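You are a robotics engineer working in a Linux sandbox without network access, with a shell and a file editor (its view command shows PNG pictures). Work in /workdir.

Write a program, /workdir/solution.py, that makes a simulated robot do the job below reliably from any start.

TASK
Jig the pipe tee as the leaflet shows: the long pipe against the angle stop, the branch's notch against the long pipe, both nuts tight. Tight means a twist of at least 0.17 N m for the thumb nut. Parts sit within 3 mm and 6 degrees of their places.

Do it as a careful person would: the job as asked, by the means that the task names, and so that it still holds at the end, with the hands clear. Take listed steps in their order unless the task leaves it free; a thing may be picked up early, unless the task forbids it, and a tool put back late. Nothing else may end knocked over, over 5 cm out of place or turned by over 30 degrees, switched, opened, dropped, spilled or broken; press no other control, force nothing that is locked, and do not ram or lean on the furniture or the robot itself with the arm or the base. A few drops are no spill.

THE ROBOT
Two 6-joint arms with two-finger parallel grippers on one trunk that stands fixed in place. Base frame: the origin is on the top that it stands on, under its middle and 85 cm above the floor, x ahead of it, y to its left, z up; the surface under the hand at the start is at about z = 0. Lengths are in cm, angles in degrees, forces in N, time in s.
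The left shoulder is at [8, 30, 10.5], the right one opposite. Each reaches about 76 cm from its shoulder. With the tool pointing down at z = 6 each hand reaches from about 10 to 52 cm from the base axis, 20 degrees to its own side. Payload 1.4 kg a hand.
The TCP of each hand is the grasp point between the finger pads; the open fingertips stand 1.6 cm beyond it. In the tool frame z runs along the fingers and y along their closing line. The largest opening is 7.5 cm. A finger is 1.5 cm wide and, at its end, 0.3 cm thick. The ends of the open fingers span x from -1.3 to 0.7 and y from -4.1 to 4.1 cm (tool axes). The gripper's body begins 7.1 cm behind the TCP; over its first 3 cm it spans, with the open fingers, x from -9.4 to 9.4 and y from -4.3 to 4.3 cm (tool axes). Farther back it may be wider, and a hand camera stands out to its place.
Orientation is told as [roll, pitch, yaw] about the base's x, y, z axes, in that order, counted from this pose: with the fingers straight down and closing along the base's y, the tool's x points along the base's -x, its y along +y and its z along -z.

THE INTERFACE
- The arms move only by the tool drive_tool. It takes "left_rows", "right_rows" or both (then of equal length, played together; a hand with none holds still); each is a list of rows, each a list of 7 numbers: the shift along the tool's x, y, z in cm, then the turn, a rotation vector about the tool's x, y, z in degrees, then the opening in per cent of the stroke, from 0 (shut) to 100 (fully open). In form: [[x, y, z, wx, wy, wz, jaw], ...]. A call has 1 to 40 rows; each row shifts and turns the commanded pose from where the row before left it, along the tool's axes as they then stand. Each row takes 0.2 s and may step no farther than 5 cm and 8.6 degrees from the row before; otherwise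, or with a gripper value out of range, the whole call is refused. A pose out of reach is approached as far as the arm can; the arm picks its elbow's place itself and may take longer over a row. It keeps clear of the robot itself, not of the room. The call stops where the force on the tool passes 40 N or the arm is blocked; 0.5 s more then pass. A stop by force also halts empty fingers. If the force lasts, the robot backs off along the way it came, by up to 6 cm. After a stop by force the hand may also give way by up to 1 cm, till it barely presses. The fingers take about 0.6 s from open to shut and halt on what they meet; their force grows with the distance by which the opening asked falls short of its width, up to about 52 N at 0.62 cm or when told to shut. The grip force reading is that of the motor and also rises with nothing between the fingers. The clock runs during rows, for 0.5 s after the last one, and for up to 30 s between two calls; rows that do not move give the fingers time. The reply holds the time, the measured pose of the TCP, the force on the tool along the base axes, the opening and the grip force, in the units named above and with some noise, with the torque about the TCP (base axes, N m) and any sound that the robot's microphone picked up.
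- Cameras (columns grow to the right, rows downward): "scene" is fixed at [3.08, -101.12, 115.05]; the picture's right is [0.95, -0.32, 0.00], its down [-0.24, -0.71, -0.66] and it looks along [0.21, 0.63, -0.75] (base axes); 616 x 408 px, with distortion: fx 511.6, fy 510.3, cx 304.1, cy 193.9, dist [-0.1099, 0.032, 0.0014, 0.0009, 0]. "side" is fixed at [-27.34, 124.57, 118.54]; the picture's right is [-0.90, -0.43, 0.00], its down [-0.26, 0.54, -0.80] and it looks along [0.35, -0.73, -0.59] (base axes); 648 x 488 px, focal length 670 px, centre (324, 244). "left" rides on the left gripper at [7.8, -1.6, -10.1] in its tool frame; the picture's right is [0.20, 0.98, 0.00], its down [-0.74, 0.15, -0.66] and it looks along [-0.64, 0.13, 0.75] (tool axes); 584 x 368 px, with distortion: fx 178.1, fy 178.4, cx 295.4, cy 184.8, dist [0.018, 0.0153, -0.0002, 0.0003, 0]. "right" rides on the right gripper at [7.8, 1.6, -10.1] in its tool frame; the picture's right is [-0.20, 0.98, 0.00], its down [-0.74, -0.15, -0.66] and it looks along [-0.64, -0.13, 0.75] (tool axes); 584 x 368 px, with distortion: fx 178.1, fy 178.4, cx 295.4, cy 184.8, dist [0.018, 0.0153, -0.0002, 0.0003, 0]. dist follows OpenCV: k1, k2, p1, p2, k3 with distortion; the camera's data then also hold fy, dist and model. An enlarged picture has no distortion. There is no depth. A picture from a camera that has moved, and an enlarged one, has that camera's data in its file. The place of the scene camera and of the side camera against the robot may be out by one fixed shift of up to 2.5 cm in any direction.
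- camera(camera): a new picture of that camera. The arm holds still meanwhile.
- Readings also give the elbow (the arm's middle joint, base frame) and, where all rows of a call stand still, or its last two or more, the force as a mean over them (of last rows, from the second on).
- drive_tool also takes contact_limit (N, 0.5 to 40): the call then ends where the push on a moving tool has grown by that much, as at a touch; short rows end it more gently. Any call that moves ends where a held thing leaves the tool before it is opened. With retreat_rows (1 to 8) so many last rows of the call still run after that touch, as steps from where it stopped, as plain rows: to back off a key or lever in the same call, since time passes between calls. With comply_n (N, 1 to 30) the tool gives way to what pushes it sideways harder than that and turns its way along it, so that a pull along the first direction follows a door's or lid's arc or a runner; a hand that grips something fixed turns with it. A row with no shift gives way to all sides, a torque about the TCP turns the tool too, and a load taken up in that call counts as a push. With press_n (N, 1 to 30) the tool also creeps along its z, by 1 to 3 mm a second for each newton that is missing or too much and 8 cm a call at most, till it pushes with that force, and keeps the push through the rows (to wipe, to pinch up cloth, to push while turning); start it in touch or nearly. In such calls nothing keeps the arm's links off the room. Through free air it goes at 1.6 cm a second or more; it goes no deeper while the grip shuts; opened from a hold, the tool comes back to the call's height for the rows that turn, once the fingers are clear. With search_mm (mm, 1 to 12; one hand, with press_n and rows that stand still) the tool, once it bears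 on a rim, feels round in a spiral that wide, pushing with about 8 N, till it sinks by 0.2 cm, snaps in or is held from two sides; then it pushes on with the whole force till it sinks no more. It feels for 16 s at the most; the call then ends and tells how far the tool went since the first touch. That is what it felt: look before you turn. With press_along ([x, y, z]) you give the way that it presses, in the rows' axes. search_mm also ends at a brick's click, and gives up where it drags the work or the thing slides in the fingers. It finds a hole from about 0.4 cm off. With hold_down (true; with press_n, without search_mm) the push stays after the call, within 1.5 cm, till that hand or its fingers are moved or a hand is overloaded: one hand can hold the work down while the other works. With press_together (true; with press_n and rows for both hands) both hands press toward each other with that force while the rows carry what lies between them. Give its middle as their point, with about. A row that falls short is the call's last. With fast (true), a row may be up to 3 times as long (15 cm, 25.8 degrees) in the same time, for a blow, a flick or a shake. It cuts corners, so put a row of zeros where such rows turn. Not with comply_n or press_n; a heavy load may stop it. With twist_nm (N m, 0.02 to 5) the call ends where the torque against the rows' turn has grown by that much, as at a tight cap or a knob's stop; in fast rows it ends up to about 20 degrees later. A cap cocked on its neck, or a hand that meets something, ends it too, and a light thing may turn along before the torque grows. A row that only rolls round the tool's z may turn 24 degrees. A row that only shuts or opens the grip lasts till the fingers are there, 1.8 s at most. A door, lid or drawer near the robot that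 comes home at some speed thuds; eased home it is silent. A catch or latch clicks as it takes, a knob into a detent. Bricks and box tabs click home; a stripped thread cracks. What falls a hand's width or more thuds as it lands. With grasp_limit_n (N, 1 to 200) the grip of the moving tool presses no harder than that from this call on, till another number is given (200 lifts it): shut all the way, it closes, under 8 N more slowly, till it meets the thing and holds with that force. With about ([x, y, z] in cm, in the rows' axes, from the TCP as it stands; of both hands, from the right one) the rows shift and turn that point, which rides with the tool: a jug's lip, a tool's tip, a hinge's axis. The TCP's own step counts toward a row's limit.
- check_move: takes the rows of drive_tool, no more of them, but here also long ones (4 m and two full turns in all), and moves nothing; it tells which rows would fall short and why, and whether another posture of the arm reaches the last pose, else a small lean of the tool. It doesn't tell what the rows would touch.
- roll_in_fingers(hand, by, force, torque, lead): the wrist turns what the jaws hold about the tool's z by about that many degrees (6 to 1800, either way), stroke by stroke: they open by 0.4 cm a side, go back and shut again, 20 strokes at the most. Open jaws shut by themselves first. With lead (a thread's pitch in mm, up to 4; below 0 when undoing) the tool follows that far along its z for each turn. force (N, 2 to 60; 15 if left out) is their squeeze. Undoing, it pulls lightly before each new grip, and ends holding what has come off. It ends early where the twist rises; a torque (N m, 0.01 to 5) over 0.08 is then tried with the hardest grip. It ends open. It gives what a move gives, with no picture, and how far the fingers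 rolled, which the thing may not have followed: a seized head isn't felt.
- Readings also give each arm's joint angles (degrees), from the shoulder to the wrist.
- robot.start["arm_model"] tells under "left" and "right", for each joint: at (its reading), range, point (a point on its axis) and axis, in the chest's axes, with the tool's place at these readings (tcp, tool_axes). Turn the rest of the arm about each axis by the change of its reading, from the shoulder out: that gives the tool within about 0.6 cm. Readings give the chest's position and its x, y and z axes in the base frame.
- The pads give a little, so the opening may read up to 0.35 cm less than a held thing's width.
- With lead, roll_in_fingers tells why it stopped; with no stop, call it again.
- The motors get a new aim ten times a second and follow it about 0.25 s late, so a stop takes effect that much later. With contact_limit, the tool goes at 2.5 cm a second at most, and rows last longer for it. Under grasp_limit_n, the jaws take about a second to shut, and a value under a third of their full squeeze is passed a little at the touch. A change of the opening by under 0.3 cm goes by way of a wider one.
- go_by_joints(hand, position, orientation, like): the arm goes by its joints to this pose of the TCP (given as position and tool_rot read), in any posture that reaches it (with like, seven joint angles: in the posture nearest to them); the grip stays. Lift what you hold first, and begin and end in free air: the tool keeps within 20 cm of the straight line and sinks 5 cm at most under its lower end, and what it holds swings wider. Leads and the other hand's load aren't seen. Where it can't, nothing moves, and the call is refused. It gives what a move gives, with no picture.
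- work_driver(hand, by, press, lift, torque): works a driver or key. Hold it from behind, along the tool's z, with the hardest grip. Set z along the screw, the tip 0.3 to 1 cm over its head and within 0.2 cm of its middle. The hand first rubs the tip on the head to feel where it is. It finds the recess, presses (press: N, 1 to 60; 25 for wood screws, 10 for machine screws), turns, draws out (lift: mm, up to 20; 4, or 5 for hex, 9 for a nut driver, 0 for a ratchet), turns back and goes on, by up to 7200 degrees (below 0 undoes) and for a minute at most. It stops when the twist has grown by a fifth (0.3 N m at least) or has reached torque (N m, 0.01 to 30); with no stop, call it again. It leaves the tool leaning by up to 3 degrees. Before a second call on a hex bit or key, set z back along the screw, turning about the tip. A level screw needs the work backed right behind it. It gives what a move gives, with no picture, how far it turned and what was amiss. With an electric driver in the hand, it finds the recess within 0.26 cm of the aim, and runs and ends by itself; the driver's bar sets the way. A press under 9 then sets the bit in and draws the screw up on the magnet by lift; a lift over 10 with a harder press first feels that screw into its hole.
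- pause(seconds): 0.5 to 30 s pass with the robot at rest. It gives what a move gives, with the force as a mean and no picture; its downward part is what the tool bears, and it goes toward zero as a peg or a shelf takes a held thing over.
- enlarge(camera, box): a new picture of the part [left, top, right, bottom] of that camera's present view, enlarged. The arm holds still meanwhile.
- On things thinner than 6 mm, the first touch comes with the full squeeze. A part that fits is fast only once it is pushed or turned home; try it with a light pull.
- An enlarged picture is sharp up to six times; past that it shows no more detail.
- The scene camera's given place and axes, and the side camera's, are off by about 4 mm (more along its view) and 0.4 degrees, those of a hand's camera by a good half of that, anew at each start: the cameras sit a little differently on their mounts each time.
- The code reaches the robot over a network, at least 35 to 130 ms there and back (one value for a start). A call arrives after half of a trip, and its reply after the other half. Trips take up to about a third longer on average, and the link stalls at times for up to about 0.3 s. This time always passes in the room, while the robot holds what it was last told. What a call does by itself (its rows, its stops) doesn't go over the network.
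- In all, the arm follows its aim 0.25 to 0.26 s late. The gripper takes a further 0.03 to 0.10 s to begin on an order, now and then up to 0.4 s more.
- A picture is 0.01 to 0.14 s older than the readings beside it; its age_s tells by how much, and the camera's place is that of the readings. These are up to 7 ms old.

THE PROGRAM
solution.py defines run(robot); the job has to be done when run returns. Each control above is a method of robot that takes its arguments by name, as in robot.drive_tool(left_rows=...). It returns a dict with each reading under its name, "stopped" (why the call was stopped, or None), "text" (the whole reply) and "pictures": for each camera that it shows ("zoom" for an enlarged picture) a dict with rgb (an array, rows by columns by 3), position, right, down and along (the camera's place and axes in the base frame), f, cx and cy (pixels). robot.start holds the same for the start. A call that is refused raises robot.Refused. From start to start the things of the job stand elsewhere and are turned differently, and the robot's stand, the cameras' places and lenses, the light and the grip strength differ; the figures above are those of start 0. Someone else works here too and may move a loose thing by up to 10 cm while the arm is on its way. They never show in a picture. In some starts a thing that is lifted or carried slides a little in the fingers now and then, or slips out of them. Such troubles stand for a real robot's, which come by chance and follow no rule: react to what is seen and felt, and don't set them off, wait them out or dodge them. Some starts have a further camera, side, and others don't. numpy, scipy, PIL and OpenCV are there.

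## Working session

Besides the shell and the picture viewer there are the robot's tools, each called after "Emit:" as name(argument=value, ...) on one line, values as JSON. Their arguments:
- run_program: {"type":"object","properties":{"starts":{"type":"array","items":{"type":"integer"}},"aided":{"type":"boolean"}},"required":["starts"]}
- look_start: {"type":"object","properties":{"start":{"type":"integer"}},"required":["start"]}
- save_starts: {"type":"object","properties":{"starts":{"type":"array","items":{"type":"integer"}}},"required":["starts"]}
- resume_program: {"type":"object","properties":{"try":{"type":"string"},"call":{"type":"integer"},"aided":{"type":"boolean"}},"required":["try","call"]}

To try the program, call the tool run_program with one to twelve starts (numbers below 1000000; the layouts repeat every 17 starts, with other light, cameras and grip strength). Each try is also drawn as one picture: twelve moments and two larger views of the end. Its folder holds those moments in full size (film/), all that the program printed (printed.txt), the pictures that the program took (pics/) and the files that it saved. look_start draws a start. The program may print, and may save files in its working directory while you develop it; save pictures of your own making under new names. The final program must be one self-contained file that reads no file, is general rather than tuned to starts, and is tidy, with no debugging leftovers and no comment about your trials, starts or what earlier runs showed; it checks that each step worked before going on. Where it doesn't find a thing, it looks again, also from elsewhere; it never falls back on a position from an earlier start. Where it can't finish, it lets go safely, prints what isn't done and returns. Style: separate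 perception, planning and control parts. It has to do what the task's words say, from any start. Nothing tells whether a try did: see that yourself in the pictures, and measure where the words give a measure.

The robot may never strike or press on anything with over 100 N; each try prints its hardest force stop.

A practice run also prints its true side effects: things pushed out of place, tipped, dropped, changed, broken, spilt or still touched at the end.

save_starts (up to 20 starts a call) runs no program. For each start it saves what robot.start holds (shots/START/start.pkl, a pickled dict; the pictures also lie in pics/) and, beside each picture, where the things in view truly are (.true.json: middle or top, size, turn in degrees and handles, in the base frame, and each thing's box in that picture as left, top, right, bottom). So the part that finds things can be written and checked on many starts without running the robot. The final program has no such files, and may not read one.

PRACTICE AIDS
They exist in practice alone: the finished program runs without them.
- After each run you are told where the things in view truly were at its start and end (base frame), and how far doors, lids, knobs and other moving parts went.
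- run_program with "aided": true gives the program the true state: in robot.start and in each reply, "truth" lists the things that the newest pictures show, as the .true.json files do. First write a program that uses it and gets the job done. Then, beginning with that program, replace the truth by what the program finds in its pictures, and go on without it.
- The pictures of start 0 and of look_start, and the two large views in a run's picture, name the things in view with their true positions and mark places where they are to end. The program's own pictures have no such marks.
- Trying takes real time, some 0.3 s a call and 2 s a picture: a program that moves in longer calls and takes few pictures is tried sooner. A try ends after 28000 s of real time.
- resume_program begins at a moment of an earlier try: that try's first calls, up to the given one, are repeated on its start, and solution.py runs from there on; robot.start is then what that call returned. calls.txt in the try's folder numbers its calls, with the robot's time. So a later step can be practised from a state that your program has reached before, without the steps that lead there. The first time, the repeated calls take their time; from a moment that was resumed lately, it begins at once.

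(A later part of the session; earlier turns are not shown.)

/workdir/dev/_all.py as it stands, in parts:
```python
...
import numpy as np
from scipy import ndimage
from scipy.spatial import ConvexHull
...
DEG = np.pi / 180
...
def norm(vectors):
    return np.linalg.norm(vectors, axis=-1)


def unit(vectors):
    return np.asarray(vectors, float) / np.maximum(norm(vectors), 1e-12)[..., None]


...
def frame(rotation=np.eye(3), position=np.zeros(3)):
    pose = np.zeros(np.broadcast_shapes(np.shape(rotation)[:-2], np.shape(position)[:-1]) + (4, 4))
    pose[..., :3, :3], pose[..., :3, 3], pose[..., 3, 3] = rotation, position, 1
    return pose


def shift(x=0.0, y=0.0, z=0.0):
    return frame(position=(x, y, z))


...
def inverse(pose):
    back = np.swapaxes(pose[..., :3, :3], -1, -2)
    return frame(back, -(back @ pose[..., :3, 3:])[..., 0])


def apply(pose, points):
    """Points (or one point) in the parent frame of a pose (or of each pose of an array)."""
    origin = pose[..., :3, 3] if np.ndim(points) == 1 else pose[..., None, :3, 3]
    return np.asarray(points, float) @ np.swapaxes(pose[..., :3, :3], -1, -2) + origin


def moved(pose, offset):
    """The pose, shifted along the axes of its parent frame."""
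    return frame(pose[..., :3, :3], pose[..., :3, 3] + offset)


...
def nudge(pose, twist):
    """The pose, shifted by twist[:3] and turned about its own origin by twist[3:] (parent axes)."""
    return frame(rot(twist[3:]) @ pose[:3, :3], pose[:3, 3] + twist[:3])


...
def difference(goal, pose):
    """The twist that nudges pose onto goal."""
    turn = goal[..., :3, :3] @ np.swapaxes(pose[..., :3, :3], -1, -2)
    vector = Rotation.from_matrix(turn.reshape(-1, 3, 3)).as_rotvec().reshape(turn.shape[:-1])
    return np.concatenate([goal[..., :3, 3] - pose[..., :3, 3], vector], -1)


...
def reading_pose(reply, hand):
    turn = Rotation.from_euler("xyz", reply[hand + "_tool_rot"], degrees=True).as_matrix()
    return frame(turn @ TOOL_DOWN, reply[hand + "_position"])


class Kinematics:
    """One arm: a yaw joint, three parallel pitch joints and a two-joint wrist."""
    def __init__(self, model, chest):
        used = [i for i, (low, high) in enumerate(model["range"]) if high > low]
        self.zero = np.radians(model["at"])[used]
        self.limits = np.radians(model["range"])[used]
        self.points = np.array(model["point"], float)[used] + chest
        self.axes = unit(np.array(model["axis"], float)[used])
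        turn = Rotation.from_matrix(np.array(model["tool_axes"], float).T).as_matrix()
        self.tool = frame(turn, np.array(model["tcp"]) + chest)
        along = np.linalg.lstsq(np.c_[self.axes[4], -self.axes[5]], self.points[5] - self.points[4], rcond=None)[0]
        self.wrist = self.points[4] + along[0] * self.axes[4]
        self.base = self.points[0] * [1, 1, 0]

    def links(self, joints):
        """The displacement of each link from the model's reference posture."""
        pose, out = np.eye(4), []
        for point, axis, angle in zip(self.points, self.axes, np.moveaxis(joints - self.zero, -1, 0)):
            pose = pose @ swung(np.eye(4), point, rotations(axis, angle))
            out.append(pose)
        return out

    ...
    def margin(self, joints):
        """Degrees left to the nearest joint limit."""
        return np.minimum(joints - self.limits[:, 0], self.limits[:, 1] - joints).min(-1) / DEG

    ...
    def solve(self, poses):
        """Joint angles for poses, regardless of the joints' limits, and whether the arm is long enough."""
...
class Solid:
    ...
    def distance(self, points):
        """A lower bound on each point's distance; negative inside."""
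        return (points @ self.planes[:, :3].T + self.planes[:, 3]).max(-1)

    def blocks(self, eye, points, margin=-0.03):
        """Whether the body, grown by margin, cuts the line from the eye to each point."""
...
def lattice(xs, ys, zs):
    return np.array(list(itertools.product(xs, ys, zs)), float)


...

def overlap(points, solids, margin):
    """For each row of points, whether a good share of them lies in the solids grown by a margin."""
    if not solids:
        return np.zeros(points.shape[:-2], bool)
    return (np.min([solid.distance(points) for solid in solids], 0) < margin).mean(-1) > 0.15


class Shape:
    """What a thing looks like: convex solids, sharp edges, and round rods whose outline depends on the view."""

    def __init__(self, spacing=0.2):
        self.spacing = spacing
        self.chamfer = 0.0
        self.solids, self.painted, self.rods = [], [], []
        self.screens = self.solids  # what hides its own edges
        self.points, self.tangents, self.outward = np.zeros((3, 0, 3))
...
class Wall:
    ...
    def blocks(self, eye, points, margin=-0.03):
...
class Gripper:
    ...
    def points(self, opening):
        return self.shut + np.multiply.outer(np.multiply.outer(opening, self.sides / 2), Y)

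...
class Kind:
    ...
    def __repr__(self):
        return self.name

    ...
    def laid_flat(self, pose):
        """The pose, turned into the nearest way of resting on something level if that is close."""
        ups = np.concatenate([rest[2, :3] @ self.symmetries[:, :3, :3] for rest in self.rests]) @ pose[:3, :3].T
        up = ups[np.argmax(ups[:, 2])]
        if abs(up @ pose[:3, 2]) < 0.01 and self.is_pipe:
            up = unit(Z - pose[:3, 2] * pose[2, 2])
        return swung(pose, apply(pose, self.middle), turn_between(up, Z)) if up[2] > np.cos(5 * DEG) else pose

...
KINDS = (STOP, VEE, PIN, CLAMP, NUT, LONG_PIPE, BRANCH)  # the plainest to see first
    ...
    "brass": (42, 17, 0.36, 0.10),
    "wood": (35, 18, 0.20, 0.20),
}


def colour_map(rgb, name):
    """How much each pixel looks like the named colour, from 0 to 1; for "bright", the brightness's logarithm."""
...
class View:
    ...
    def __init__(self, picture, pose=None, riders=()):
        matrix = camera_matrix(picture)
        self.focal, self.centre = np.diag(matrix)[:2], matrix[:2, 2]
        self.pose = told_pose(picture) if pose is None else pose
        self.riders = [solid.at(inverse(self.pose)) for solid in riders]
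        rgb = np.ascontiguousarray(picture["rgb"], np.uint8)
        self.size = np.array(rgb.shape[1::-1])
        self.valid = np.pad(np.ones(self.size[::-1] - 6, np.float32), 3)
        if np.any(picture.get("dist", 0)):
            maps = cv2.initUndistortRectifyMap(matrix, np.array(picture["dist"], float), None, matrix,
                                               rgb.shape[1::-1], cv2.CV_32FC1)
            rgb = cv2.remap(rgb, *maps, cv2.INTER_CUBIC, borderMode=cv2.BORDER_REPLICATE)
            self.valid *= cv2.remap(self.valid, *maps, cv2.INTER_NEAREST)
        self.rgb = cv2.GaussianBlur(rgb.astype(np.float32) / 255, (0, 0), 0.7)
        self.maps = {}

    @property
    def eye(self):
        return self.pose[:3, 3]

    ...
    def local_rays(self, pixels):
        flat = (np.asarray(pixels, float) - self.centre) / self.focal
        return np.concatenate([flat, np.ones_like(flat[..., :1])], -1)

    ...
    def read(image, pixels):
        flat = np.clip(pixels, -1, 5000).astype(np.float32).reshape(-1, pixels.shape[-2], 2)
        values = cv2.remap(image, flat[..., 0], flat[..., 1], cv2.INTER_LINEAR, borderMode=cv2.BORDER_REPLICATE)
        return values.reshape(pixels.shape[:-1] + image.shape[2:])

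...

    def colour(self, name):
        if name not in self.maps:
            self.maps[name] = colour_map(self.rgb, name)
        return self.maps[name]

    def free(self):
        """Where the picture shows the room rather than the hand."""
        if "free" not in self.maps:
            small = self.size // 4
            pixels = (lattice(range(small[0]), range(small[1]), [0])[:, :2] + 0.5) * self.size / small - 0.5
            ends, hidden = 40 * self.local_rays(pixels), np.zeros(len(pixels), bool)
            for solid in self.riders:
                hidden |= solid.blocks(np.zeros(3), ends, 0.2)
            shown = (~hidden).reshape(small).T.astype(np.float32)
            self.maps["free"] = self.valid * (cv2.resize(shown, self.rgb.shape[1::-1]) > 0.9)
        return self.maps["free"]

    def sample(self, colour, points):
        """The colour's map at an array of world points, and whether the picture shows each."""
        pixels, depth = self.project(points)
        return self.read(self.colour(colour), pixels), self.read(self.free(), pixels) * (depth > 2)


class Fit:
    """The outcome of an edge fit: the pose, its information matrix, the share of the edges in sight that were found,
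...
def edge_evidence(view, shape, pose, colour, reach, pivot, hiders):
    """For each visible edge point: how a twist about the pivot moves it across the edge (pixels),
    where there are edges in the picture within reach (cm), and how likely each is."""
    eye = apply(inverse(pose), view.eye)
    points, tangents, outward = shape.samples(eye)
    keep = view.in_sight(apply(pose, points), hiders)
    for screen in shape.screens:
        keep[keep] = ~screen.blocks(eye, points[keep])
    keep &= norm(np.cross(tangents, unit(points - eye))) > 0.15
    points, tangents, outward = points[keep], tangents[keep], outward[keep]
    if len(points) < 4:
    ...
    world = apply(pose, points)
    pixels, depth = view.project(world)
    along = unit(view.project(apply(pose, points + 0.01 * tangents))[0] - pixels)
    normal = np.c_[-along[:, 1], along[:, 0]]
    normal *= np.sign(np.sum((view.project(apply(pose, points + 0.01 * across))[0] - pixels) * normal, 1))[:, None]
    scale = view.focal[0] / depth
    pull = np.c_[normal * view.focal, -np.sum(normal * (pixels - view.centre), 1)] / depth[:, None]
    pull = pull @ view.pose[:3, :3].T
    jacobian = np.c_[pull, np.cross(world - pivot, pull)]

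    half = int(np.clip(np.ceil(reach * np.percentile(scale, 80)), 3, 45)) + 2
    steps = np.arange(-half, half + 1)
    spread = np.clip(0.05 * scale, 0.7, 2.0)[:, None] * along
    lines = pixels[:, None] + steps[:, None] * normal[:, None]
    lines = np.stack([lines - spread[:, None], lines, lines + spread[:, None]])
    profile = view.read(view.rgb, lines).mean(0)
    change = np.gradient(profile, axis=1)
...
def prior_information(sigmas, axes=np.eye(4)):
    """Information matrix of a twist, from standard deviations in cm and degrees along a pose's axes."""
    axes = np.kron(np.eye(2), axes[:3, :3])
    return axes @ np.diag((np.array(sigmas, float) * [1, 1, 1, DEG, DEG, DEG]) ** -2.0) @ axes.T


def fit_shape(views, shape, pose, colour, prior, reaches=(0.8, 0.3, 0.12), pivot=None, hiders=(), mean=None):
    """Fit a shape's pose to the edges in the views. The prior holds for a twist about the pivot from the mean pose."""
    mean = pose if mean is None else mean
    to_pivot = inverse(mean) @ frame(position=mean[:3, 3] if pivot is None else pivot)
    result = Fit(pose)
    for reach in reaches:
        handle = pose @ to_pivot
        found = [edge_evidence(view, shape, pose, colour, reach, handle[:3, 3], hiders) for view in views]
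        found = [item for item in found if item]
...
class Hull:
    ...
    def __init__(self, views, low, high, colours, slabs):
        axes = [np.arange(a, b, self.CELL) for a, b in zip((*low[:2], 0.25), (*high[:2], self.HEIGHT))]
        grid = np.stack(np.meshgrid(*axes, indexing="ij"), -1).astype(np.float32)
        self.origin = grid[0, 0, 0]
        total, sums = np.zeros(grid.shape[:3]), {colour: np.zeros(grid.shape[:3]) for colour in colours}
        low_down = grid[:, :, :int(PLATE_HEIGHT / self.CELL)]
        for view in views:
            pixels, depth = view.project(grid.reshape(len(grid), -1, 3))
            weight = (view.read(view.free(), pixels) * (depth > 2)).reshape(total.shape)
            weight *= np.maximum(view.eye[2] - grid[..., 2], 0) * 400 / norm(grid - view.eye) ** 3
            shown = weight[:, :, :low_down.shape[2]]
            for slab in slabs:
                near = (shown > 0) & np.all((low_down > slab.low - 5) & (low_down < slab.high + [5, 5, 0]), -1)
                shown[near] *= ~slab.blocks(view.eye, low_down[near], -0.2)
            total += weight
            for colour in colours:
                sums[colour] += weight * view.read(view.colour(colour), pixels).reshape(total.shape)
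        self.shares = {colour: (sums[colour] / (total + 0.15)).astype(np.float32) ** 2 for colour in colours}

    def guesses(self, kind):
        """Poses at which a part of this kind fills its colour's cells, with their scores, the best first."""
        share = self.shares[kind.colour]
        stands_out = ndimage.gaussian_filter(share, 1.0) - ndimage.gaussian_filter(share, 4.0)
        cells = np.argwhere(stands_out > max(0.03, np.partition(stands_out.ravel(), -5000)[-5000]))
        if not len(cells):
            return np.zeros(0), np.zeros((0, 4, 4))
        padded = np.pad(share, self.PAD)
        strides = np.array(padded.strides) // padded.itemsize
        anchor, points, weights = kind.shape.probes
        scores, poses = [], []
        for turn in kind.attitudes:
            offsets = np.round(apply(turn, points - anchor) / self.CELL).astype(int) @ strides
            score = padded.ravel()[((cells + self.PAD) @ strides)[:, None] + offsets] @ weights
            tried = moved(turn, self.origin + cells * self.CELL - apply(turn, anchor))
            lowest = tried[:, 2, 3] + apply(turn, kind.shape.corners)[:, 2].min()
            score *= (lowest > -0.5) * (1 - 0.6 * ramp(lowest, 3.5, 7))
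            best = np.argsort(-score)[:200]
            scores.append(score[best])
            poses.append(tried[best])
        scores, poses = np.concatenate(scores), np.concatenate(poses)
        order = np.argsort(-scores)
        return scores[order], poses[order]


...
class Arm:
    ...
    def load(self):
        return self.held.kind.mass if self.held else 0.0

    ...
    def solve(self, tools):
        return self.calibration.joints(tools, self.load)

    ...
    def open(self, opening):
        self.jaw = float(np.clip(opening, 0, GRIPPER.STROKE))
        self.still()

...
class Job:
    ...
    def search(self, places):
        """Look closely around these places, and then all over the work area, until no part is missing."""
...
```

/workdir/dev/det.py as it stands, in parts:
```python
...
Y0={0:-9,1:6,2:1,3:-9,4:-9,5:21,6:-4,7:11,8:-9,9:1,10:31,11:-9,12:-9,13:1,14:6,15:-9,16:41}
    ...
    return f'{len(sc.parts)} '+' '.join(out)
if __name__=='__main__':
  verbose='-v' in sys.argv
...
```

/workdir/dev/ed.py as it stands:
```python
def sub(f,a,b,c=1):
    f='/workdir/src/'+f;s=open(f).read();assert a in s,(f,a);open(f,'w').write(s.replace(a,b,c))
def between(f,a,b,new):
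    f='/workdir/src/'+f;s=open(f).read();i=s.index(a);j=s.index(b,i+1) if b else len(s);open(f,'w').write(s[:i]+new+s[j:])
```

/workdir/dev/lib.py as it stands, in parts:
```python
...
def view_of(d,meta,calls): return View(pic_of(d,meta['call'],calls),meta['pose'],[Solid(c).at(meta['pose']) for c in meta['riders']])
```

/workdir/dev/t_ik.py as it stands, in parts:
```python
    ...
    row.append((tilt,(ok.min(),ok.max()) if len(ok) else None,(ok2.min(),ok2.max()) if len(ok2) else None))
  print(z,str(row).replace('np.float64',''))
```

View /workdir/dev/b.png

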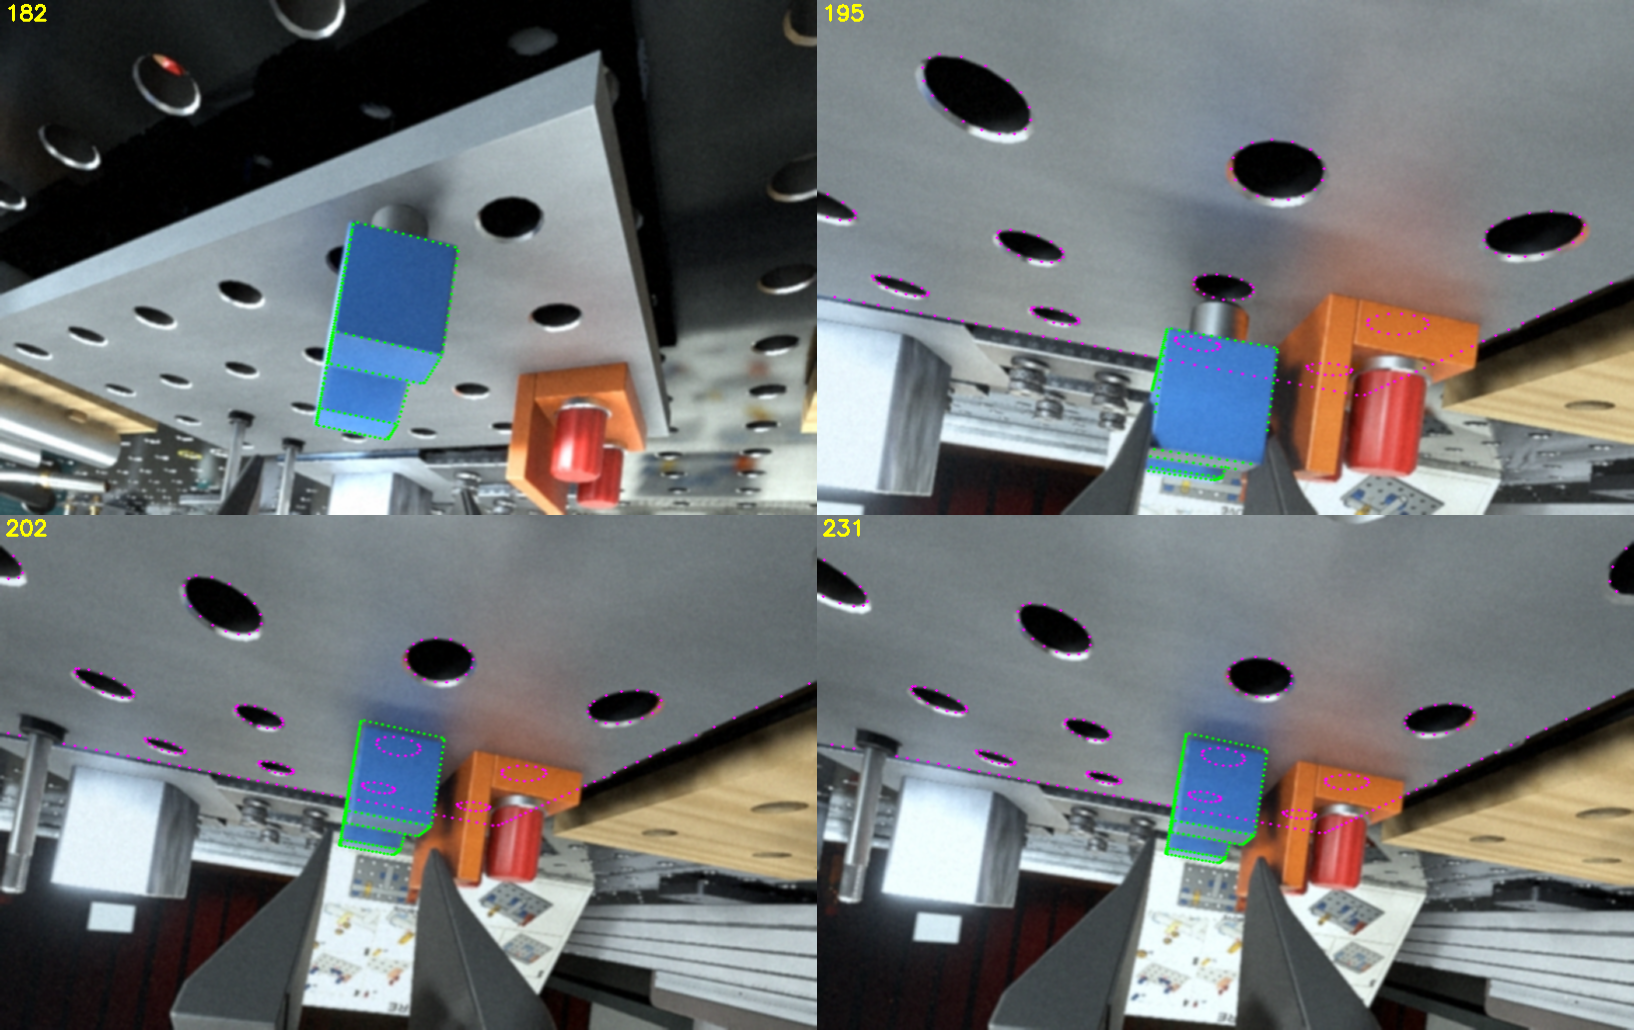

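View /workdir/dev/a.png

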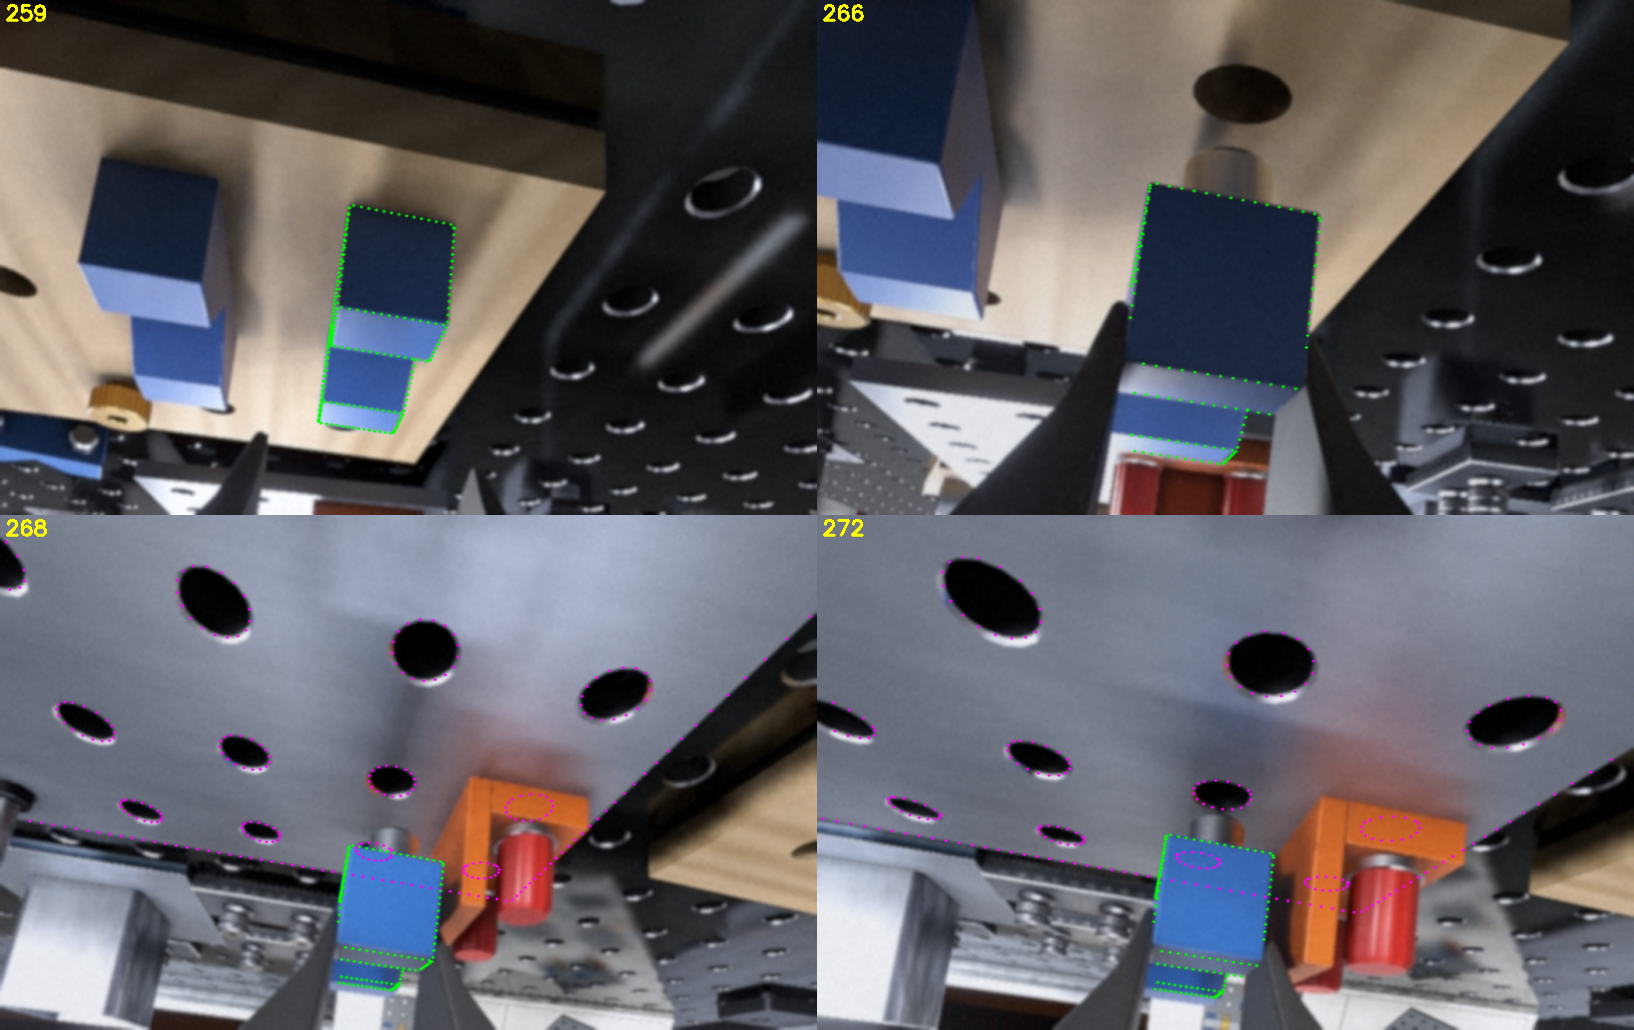

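```bash
cd /workdir; cat > dev/t.py <<'E'
from lib import *
o=pickle.load(open('/workdir/runs/016_start42/out.pkl','rb'))
for i in (272,275): print(o['calls'][i][2]['text'][:1200],'\n')
o=pickle.load(open('/workdir/runs/016_start46/out.pkl','rb'))
for i in (229,230,231):
    c=o['calls'][i];print(c[0],[ (t['centre'],t['yaw'],t['tilt']) for t in c[2].get('truth',[]) if 'vee' in t['name']], c[2].get('text','')[:900] if i==230 else '')
print(np.array(o['calls'][230][1]['left_rows'])[:9])
E
python dev/t.py; cat dev/ed.py
```

```text
time_s: 532.4
left_position: [23.92, -9.46, 11.54]
left_tool_rot: [-9.2, 74.3, 177.2]
left_contact_force: [-0.2, -0.5, -2.0]
left_moment: [0.0, 0.04, 0.05]
left_opening: 4.18
left_gripper_force: 46.2
left_joint angles: [88.8, 45.4, 0.0, 82.6, 71.6, 163.5, -72.3]
left_elbow: [6.4, 9.18, 29.09]
left hand out of reach, approached as far as the arm can: row 5 (row 5: the arm would meet the robot's body; short by 0.3 cm and 0.0 degrees)
right_position: [8.72, -46.65, 21.56]
right_tool_rot: [-0.3, -19.5, -79.9]
right_contact_force: [0.8, -0.2, 0.4]
right_moment: [0.0, 0.01, 0.02]
right_opening: 3.28
right_gripper_force: 0.1
right_joint angles: [-80.5, -25.8, 0.0, 102.7, 83.6, 90.1, -0.6]
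right_elbow: [4.38, -20.59, 34.29]
left joints allow a turn about the tool's z of: [40.0, -70.0]
chest position: [-0.02, 0.01, 10.49]
chest axes: [[1.0, 0.0, 0.0], [0.0, 1.0, 0.0], [0.0, 0.0, 1.0]] 

time_s: 535.2
left_position: [23.97, -9.33, 11.26]
left_tool_rot: [-10.8, 74.3, 175.7]
left_contact_force: [-0.7, -0.3, -1.4]
left_moment: [0.03, 0.02, -0.01]
left_opening: 4.18
left_gripper_force: 46.4
left_joint angles: [88.8, 45.4, 0.0, 83.2, 71.2, 163.5, -72.4]
left_elbow: [6.39, 9.21, 28.99]
left hand out of reach, approached as far as the arm can: row 2 (row 2: the arm would meet the robot's body; short by 0.3 cm and 0.0 degrees)
right_position: [8.72, -46.65, 21.56]
right_tool_rot: [-0.3, -19.5, -79.9]
right_contact_force: [0.5, -0.1, -1.1]
right_moment: [-0.01, 0.03, -0.04]
right_opening: 3.28
right_gripper_force: 0.1
right_joint angles: [-80.5, -25.8, 0.0, 102.7, 83.6, 90.1, -0.6]
right_elbow: [4.38, -20.59, 34.29]
left joints allow a turn about the tool's z of: [40.0, -70.0]
chest position: [-0.02, 0.01, 10.49]
chest axes: [[1.0, 0.0, 0.0], [0.0, 1.0, 0.0], [0.0, 0.0, 1.0]] 

enlarge [([36.0, 26.5, 3.0], -94.0, 0), ([30.0, 26.9, 3.0], -94.0, 0), ([20.7, 10.2, 4.8], 159.0, 1)] 
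drive_tool [([36.0, 26.5, 3.0], -94.0, 0), ([30.0, 26.9, 3.0], -94.0, 0), ([16.9, 7.3, 1.4], 159.0, 90)] time_s: 457.9
left_position: [22.64, 3.46, 16.04]
left_tool_rot: [-2.9, -39.8, -11.8]
left_contact_force: [-0.4, -1.8, 0.6]
left_moment: [-0.02, -0.03, 0.03]
left_opening: 0.0
left_gripper_force: 38.0
left_joint angles: [68.2, -9.8, 0.0, 109.8, 52.7, 120.3, 47.7]
left_elbow: [5.09, 32.31, 36.49]
right_position: [9.12, -46.91, 21.61]
right_tool_rot: [-0.2, -20.3, -79.4]
right_contact_force: [0.5, -0.1, 0.7]
right_moment: [0.02, 0.01, 0.0]
right_opening: 7.5
right_gripper_force: 0.2
right_joint angles: [-79.3, -25.8, 0.0, 102.7, 82.9, 90.2, 0.1]
right_elbow: [4.21, -20.71, 34.31]
left joints allow a turn about the tool's z of: [180.0, -70.0]
chest position: [0.0, -0.0, 10.49]
chest axes: [[1.0, 0.0, 0.0], [0.0, 1.0, 0.0], [0.0, 0.0, 1.0]]
stopped in row 7 (left hand): the held thing left the tool; the commanded pose is now the measured one
drive_tool [([36.0, 26.5, 3.0], -94.0, 0), ([30.0, 26.9, 3.0], -94.0, 0), ([16.9, 7.3, 1.4], 159.0, 90)] 
[[-0.65 -0.04 -0.75 -0.    0.    0.    0.  ]
 [-1.23  0.02 -1.56 -0.   -0.    0.    0.  ]
 [-2.59 -1.13  0.06 -1.58 -0.18 -2.02  0.  ]
 [-2.56 -1.18  0.36 -1.6  -0.19 -2.04  0.  ]
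 [-2.5  -1.19  0.64 -1.61 -0.19 -2.05  0.  ]
 [-2.42 -1.17  0.92 -1.62 -0.19 -2.05  0.  ]
 [-2.32 -1.13  1.19 -1.63 -0.2  -2.05  0.  ]
 [-2.2  -1.07  1.45 -1.63 -0.2  -2.04  0.  ]
 [-2.06 -0.98  1.69 -1.62 -0.2  -2.03  0.  ]]
def sub(f,a,b,c=1):
    f='/workdir/src/'+f;s=open(f).read();assert a in s,(f,a);open(f,'w').write(s.replace(a,b,c))
def between(f,a,b,new):
    f='/workdir/src/'+f;s=open(f).read();i=s.index(a);j=s.index(b,i+1) if b else len(s);open(f,'w').write(s[:i]+new+s[j:])
```

```bash
cd /workdir; cat > dev/t.py <<'E'
from lib import *
o=pickle.load(open('/workdir/runs/016_start42/out.pkl','rb'))
r=o['calls'][275][2];T=reading_pose(r,'left');print(T)
st=pickle.load(open('/workdir/shots/8/start.pkl','rb'))
K=Kinematics(st['arm_model']['left'],np.array(st['chest position']));q=K.solve(T)[0];Ls=K.links(q)
print(np.array([apply(l,p) for l,p in zip(Ls,K.points)]),apply(Ls[4],K.wrist))
import re,collections
for d in sorted(glob.glob('/workdir/runs/0*')):
    if not os.path.exists(d+'/out.pkl'): continue
    try: o=pickle.load(open(d+'/out.pkl','rb'))
    except Exception: continue
    seen=0
    for c in o.get('calls',[]):
        t=c[2].get('text','')
        m=re.search(r'(left|right) hand out of reach.*',t)
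        if m and 'meet' in m.group(0) and seen<2:
            seen+=1;h=m.group(1);T=reading_pose(c[2],h);K=Kinematics(st['arm_model'][h],np.array(st['chest position']));q=K.solve(T)[0];Ls=K.links(q)
            print(d[-12:],h,T[:3,3],'wrist',apply(Ls[4],K.wrist),'p3',apply(Ls[3],K.points[3]),q/DEG,m.group(0)[55:150])
E
python dev/t.py
```

```text
[[ 0.27  0.11  0.96 23.97]
 [-0.02 -0.99  0.12 -9.33]
 [ 0.96 -0.05 -0.27 11.26]
 [ 0.    0.    0.    1.  ]]
[[  5.99  30.     6.4 ]
 [  6.03  28.    10.49]
 [  6.43   9.19  29.02]
 [  6.92 -13.68  18.41]
 [  6.95 -14.9   10.11]
 [ 10.25 -10.77  10.51]] [  6.87 -11.17  11.45]
/008_start25 left [ 16.07 -14.88  17.82] wrist [ 11.75 -10.74  33.94] p3 [11.23 -7.14 40.39] [ 81.96  24.56  65.72  60.19 109.97  28.51] n: row 11 (row 11: the arm would meet the other arm; short by 0.5 cm and 2.0 degrees)
s/009_start5 right [17.19 21.48 15.87] wrist [14.61 16.61 32.16] p3 [13.95 13.02 38.61] [ 79.51  43.49  39.47  67.53 104.97  38.46] an: row 11 (row 11: the arm would meet the other arm; short by 0.8 cm and 4.0 degrees)
s/009_start5 right [17.22 21.48 15.87] wrist [14.64 16.61 32.16] p3 [13.98 13.02 38.61] [ 79.48  43.51  39.44  67.54 104.95  38.42] an: row 1 (row 1: the arm would meet the other arm; short by 0.3 cm and 2.0 degrees)
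/016_start42 left [23.92 -9.46 11.54] wrist [  6.82 -11.29  11.75] p3 [  6.86 -13.76  18.73] [ 88.85  45.27  82.7   71.44 163.55 -72.4 ] n: row 5 (row 5: the arm would meet the robot's body; short by 0.3 cm and 0.0 degrees)
/016_start42 left [23.97 -9.33 11.26] wrist [  6.87 -11.17  11.45] p3 [  6.92 -13.68  18.41] [ 88.77  45.43  83.21  71.14 163.6  -72.47] n: row 2 (row 2: the arm would meet the robot's body; short by 0.3 cm and 0.0 degrees)
```

View /workdir/start0/pics/000_side.png

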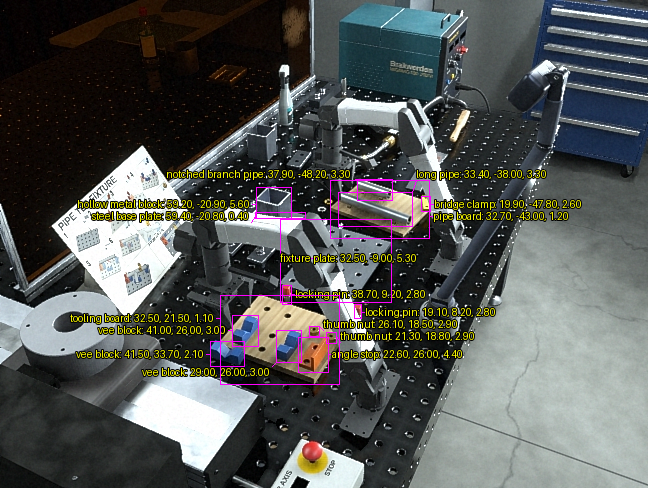

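```bash
cd /workdir; cat > dev/t.py <<'E'
from ed import *
sub('a_geometry.py','''        self.points = np.array(model["point"]''','''        self.limits[0, 1] = 76 * DEG  # turned farther inward, it would meet the robot's own body
        self.points = np.array(model["point"]''')
between('b_shapes.py','def overlap(','class Shape:','''def overlap(points, solids, margin):
    """For each row of points, whether a good share of them lies in the solids grown by a margin."""
    inside = np.zeros(points.shape[:-1], bool)
    for solid in solids:
        near = np.all((points > solid.low - abs(margin)) & (points < solid.high + abs(margin)), -1)
        inside[near] |= solid.distance(points[near]) < margin
    return inside.mean(-1) > 0.15


''')
sub('f_search.py','''        order = np.argsort(-scores)
        return''','''        order = np.argsort(-scores)[:12000]
        return''')
sub('d_vision.py','''        self.maps = {}
''','''        self.latest = (None, None)  # the colour that was last asked for, and its map
''')
between('d_vision.py','    def colour(self, name):','    def sample(self','''    def colour(self, name):
        if self.latest[0] != name:
            self.latest = (name, colour_map(self.rgb, name))
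        return self.latest[1]

    @functools.cached_property
    def free(self):
        """Where the picture shows the room rather than the hand."""
        small = self.size // 4
        pixels = (lattice(range(small[0]), range(small[1]), [0])[:, :2] + 0.5) * self.size / small - 0.5
        ends, hidden = 40 * self.local_rays(pixels), np.zeros(len(pixels), bool)
        for solid in self.riders:
            hidden |= solid.blocks(np.zeros(3), ends, 0.2)
        shown = (~hidden).reshape(small).T.astype(np.float32)
        return self.valid * (cv2.resize(shown, self.rgb.shape[1::-1]) > 0.9)

''')
sub('d_vision.py','np.ones(self.size[::-1] - 6, np.float32)','np.ones(self.size[::-1] - 6, np.uint8)')
import re,glob
for f in glob.glob('/workdir/src/*.py'):
    s=open(f).read();open(f,'w').write(s.replace('.free()','.free'))
sub('f_search.py','(view.read(view.free, pixels) * (depth > 2)).reshape(total.shape)','(view.read(view.free, pixels) * (depth > 2)).reshape(total.shape).astype(np.float32)')
sub('f_search.py','total, sums = np.zeros(grid.shape[:3]), {colour: np.zeros(grid.shape[:3]) for colour in colours}','total = np.zeros(grid.shape[:3], np.float32)\n        sums = {colour: total.copy() for colour in colours}')
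sub('f_search.py','(sums[colour] / (total + 0.15)).astype(np.float32) ** 2','(sums[colour] / (total + 0.15)) ** 2')
# inflation
sub('d_vision.py','''    """For each visible edge point: how a twist about the pivot moves it across the edge (pixels),
    where there are edges in the picture within reach (cm), and how likely each is."""''','''    """For each visible edge point: how a twist about the pivot and a swelling of the outline move it across the edge
    (pixels), where there are edges in the picture within reach (cm), and how likely each is."""''')
sub('d_vision.py','jacobian = np.c_[pull, np.cross(world - pivot, pull)]','jacobian = np.c_[pull, np.cross(world - pivot, pull), outside * scale]')
between('d_vision.py','def fit_shape(',None,'''def fit_shape(views, shape, pose, colour, prior, reaches=(0.8, 0.3, 0.12), pivot=None, hiders=()):
    """Fit a shape's pose to the edges in the views. The prior holds for a twist about the pivot.

    Glare and chamfers make outlines look fatter or thinner, so each view has a swelling of its own."""
    to_pivot = inverse(pose) @ frame(position=pose[:3, 3] if pivot is None else pivot)
    start, result = pose @ to_pivot, Fit(pose)
    for reach in reaches:
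        handle = pose @ to_pivot
        found = [edge_evidence(view, shape, pose, colour, reach, handle[:3, 3], hiders) for view in views]
        found = [item for item in found if item]
        if not found:
            return Fit(pose)
        jacobian, offsets, likely, scale, expected = (np.concatenate(column) for column in zip(*found))
        jacobian = np.c_[jacobian[:, :6], linalg.block_diag(*(item[0][:, 6:] for item in found))]
        stiffness = linalg.block_diag(prior, np.eye(len(found)) / SWELLING ** 2)
        pull = np.r_[prior @ difference(start, handle), np.zeros(len(found))]
        noise = np.hypot(0.6, 0.02 * scale)
        change = np.zeros(len(pull))
        for width in np.geomspace(reach * 0.6, reach * 0.2, 8):
            sigma = np.maximum(width * scale, noise * 1.2)
            miss = offsets - (jacobian @ change)[:, None]
            share = likely * np.exp(-0.5 * (miss / sigma[:, None]) ** 2)
            share /= share.sum(1, keepdims=True) + 0.15
            weight = share.sum(1) / np.maximum(sigma * 0.6, noise) ** 2 / 4
            aim = np.sum(share * offsets, 1) / np.maximum(share.sum(1), 1e-9)
            total = jacobian.T @ (jacobian * weight[:, None]) + stiffness
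            change = np.linalg.solve(total, jacobian.T @ (weight * aim) + pull)
            change[6:] = np.clip(change[6:], -2 * SWELLING, 2 * SWELLING)
        pose = nudge(handle, change[:6]) @ inverse(to_pivot)
        miss = (offsets - (jacobian @ change)[:, None]) / (noise * 1.6)[:, None]
        support = np.max(likely * np.exp(-0.5 * miss ** 2), 1).sum() / expected.sum()
        result = Fit(pose, np.linalg.inv(np.linalg.inv(total)[:6, :6]) - prior, support, len(scale))
    return result
''')
sub('d_vision.py','''    "wood": (35, 18, 0.20, 0.20),
}
''','''    "wood": (35, 18, 0.20, 0.20),
}
SWELLING = 0.04  # how much fatter or thinner than it is a thing may look
''')
sub('a_geometry.py','from scipy import ndimage','from scipy import linalg, ndimage')
E
cd dev; python t.py; grep -n "mean=" ../src/*.py
cat > bench.py <<'E'
"""refit saved part pictures; error against truth for parts near the plate"""
from lib import *
import _all
from det import Y0
K={k.name:k for k in KINDS}
def cases(pattern):
  for d in sorted(glob.glob('/workdir/runs/'+pattern)):
    if not os.path.exists(d+'/out.pkl'): continue
    o=pickle.load(open(d+'/out.pkl','rb'));y0=Y0[int(d.split('start')[-1])%17];T=shift(32.5,y0,3)@inverse(o['plate'])
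    for n in o['notes']:
        if n[0]!='part': continue
        kind=K[n[4]];c=o['calls'][n[1]['call']-1][2];tr=[t for t in c.get('truth',[]) if t['name'].endswith(kind.name)]
        if not tr or kind.is_pipe: continue
        m=apply(T@n[2],kind.middle);t=min(tr,key=lambda t:norm(m-t['centre']))
        rd=[x[2] for x in o['calls'][:n[1]['call']] if 'left_opening' in x[2]][-1];held=max(rd['left_gripper_force'],rd['right_gripper_force'])>20
        yield d,n,kind,view_of(d,n[1],o['calls']),apply(inverse(T),np.array(t['centre'])),held,abs(t['centre'][1]-y0)<16,t
if __name__=='__main__':
  C=list(cases('016*'));res={}
  for sw in (0.001,0.02,0.04,0.08):
    _all.SWELLING=sw;res={}
    for d,n,kind,v,true,held,on,t in C:
        if not on or t['tilt']>3: continue
        p=kind.laid_flat(n[2]);p=moved(p,true-apply(p,kind.middle))
        f=fit_shape([v],kind.shape,p,kind.colour,prior_information((0.8,0.8,0.8,.7,.7,8))+kind.stiffness(p),(0.35,0.2,0.1),true)
        e=apply(f.pose,kind.middle)-true;s=unit(true-v.eye);res.setdefault((kind.name,held),[]).append((e@s,norm(np.cross(e,s)),f.support))
    print(sw,[(k,len(r),np.mean(r,0)[0].round(2),np.std(r,0)[0].round(2),np.mean(r,0)[1:].round(2)) for k,r in res.items()].__repr__().replace('np.float64','').replace('array',''))
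E
python bench.py
```

```text
0.001 [(('angle stop', True), 10, (-0.13), (0.06), ([0.06, 0.73])), (('angle stop', False), 4, (-0.11), (0.04), ([0.05, 0.75])), (('locking pin', True), 21, (0.08), (0.11), ([0.05, 0.66])), (('locking pin', False), 8, (0.05), (0.07), ([0.06, 0.58])), (('vee block', True), 35, (-0.05), (0.22), ([0.11, 0.68])), (('vee block', False), 23, (2.09), (9.04), ([3.27, 0.6 ]))]
0.02 [(('angle stop', True), 10, (0.01), (0.02), ([0.05, 0.75])), (('angle stop', False), 4, (0.03), (0.08), ([0.05, 0.76])), (('locking pin', True), 21, (0.2), (0.17), ([0.05, 0.66])), (('locking pin', False), 8, (-0.09), (0.1), ([0.05, 0.59])), (('vee block', True), 35, (-0.03), (0.22), ([0.11, 0.68])), (('vee block', False), 23, (2.14), (9.06), ([3.26, 0.6 ]))]
0.04 [(('angle stop', True), 10, (0.09), (0.06), ([0.05, 0.75])), (('angle stop', False), 4, (0.09), (0.1), ([0.05, 0.76])), (('locking pin', True), 21, (0.33), (0.25), ([0.05, 0.67])), (('locking pin', False), 8, (-0.23), (0.19), ([0.04, 0.59])), (('vee block', True), 35, (-0.01), (0.26), ([0.11, 0.68])), (('vee block', False), 23, (2.15), (9.09), ([3.25, 0.61]))]
0.08 [(('angle stop', True), 10, (0.13), (0.08), ([0.05, 0.76])), (('angle stop', False), 4, (0.13), (0.11), ([0.06, 0.76])), (('locking pin', True), 21, (0.41), (0.31), ([0.06, 0.67])), (('locking pin', False), 8, (-0.27), (0.21), ([0.04, 0.59])), (('vee block', True), 35, (0.0), (0.26), ([0.11, 0.68])), (('vee block', False), 23, (2.19), (9.17), ([3.23, 0.61]))]
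```

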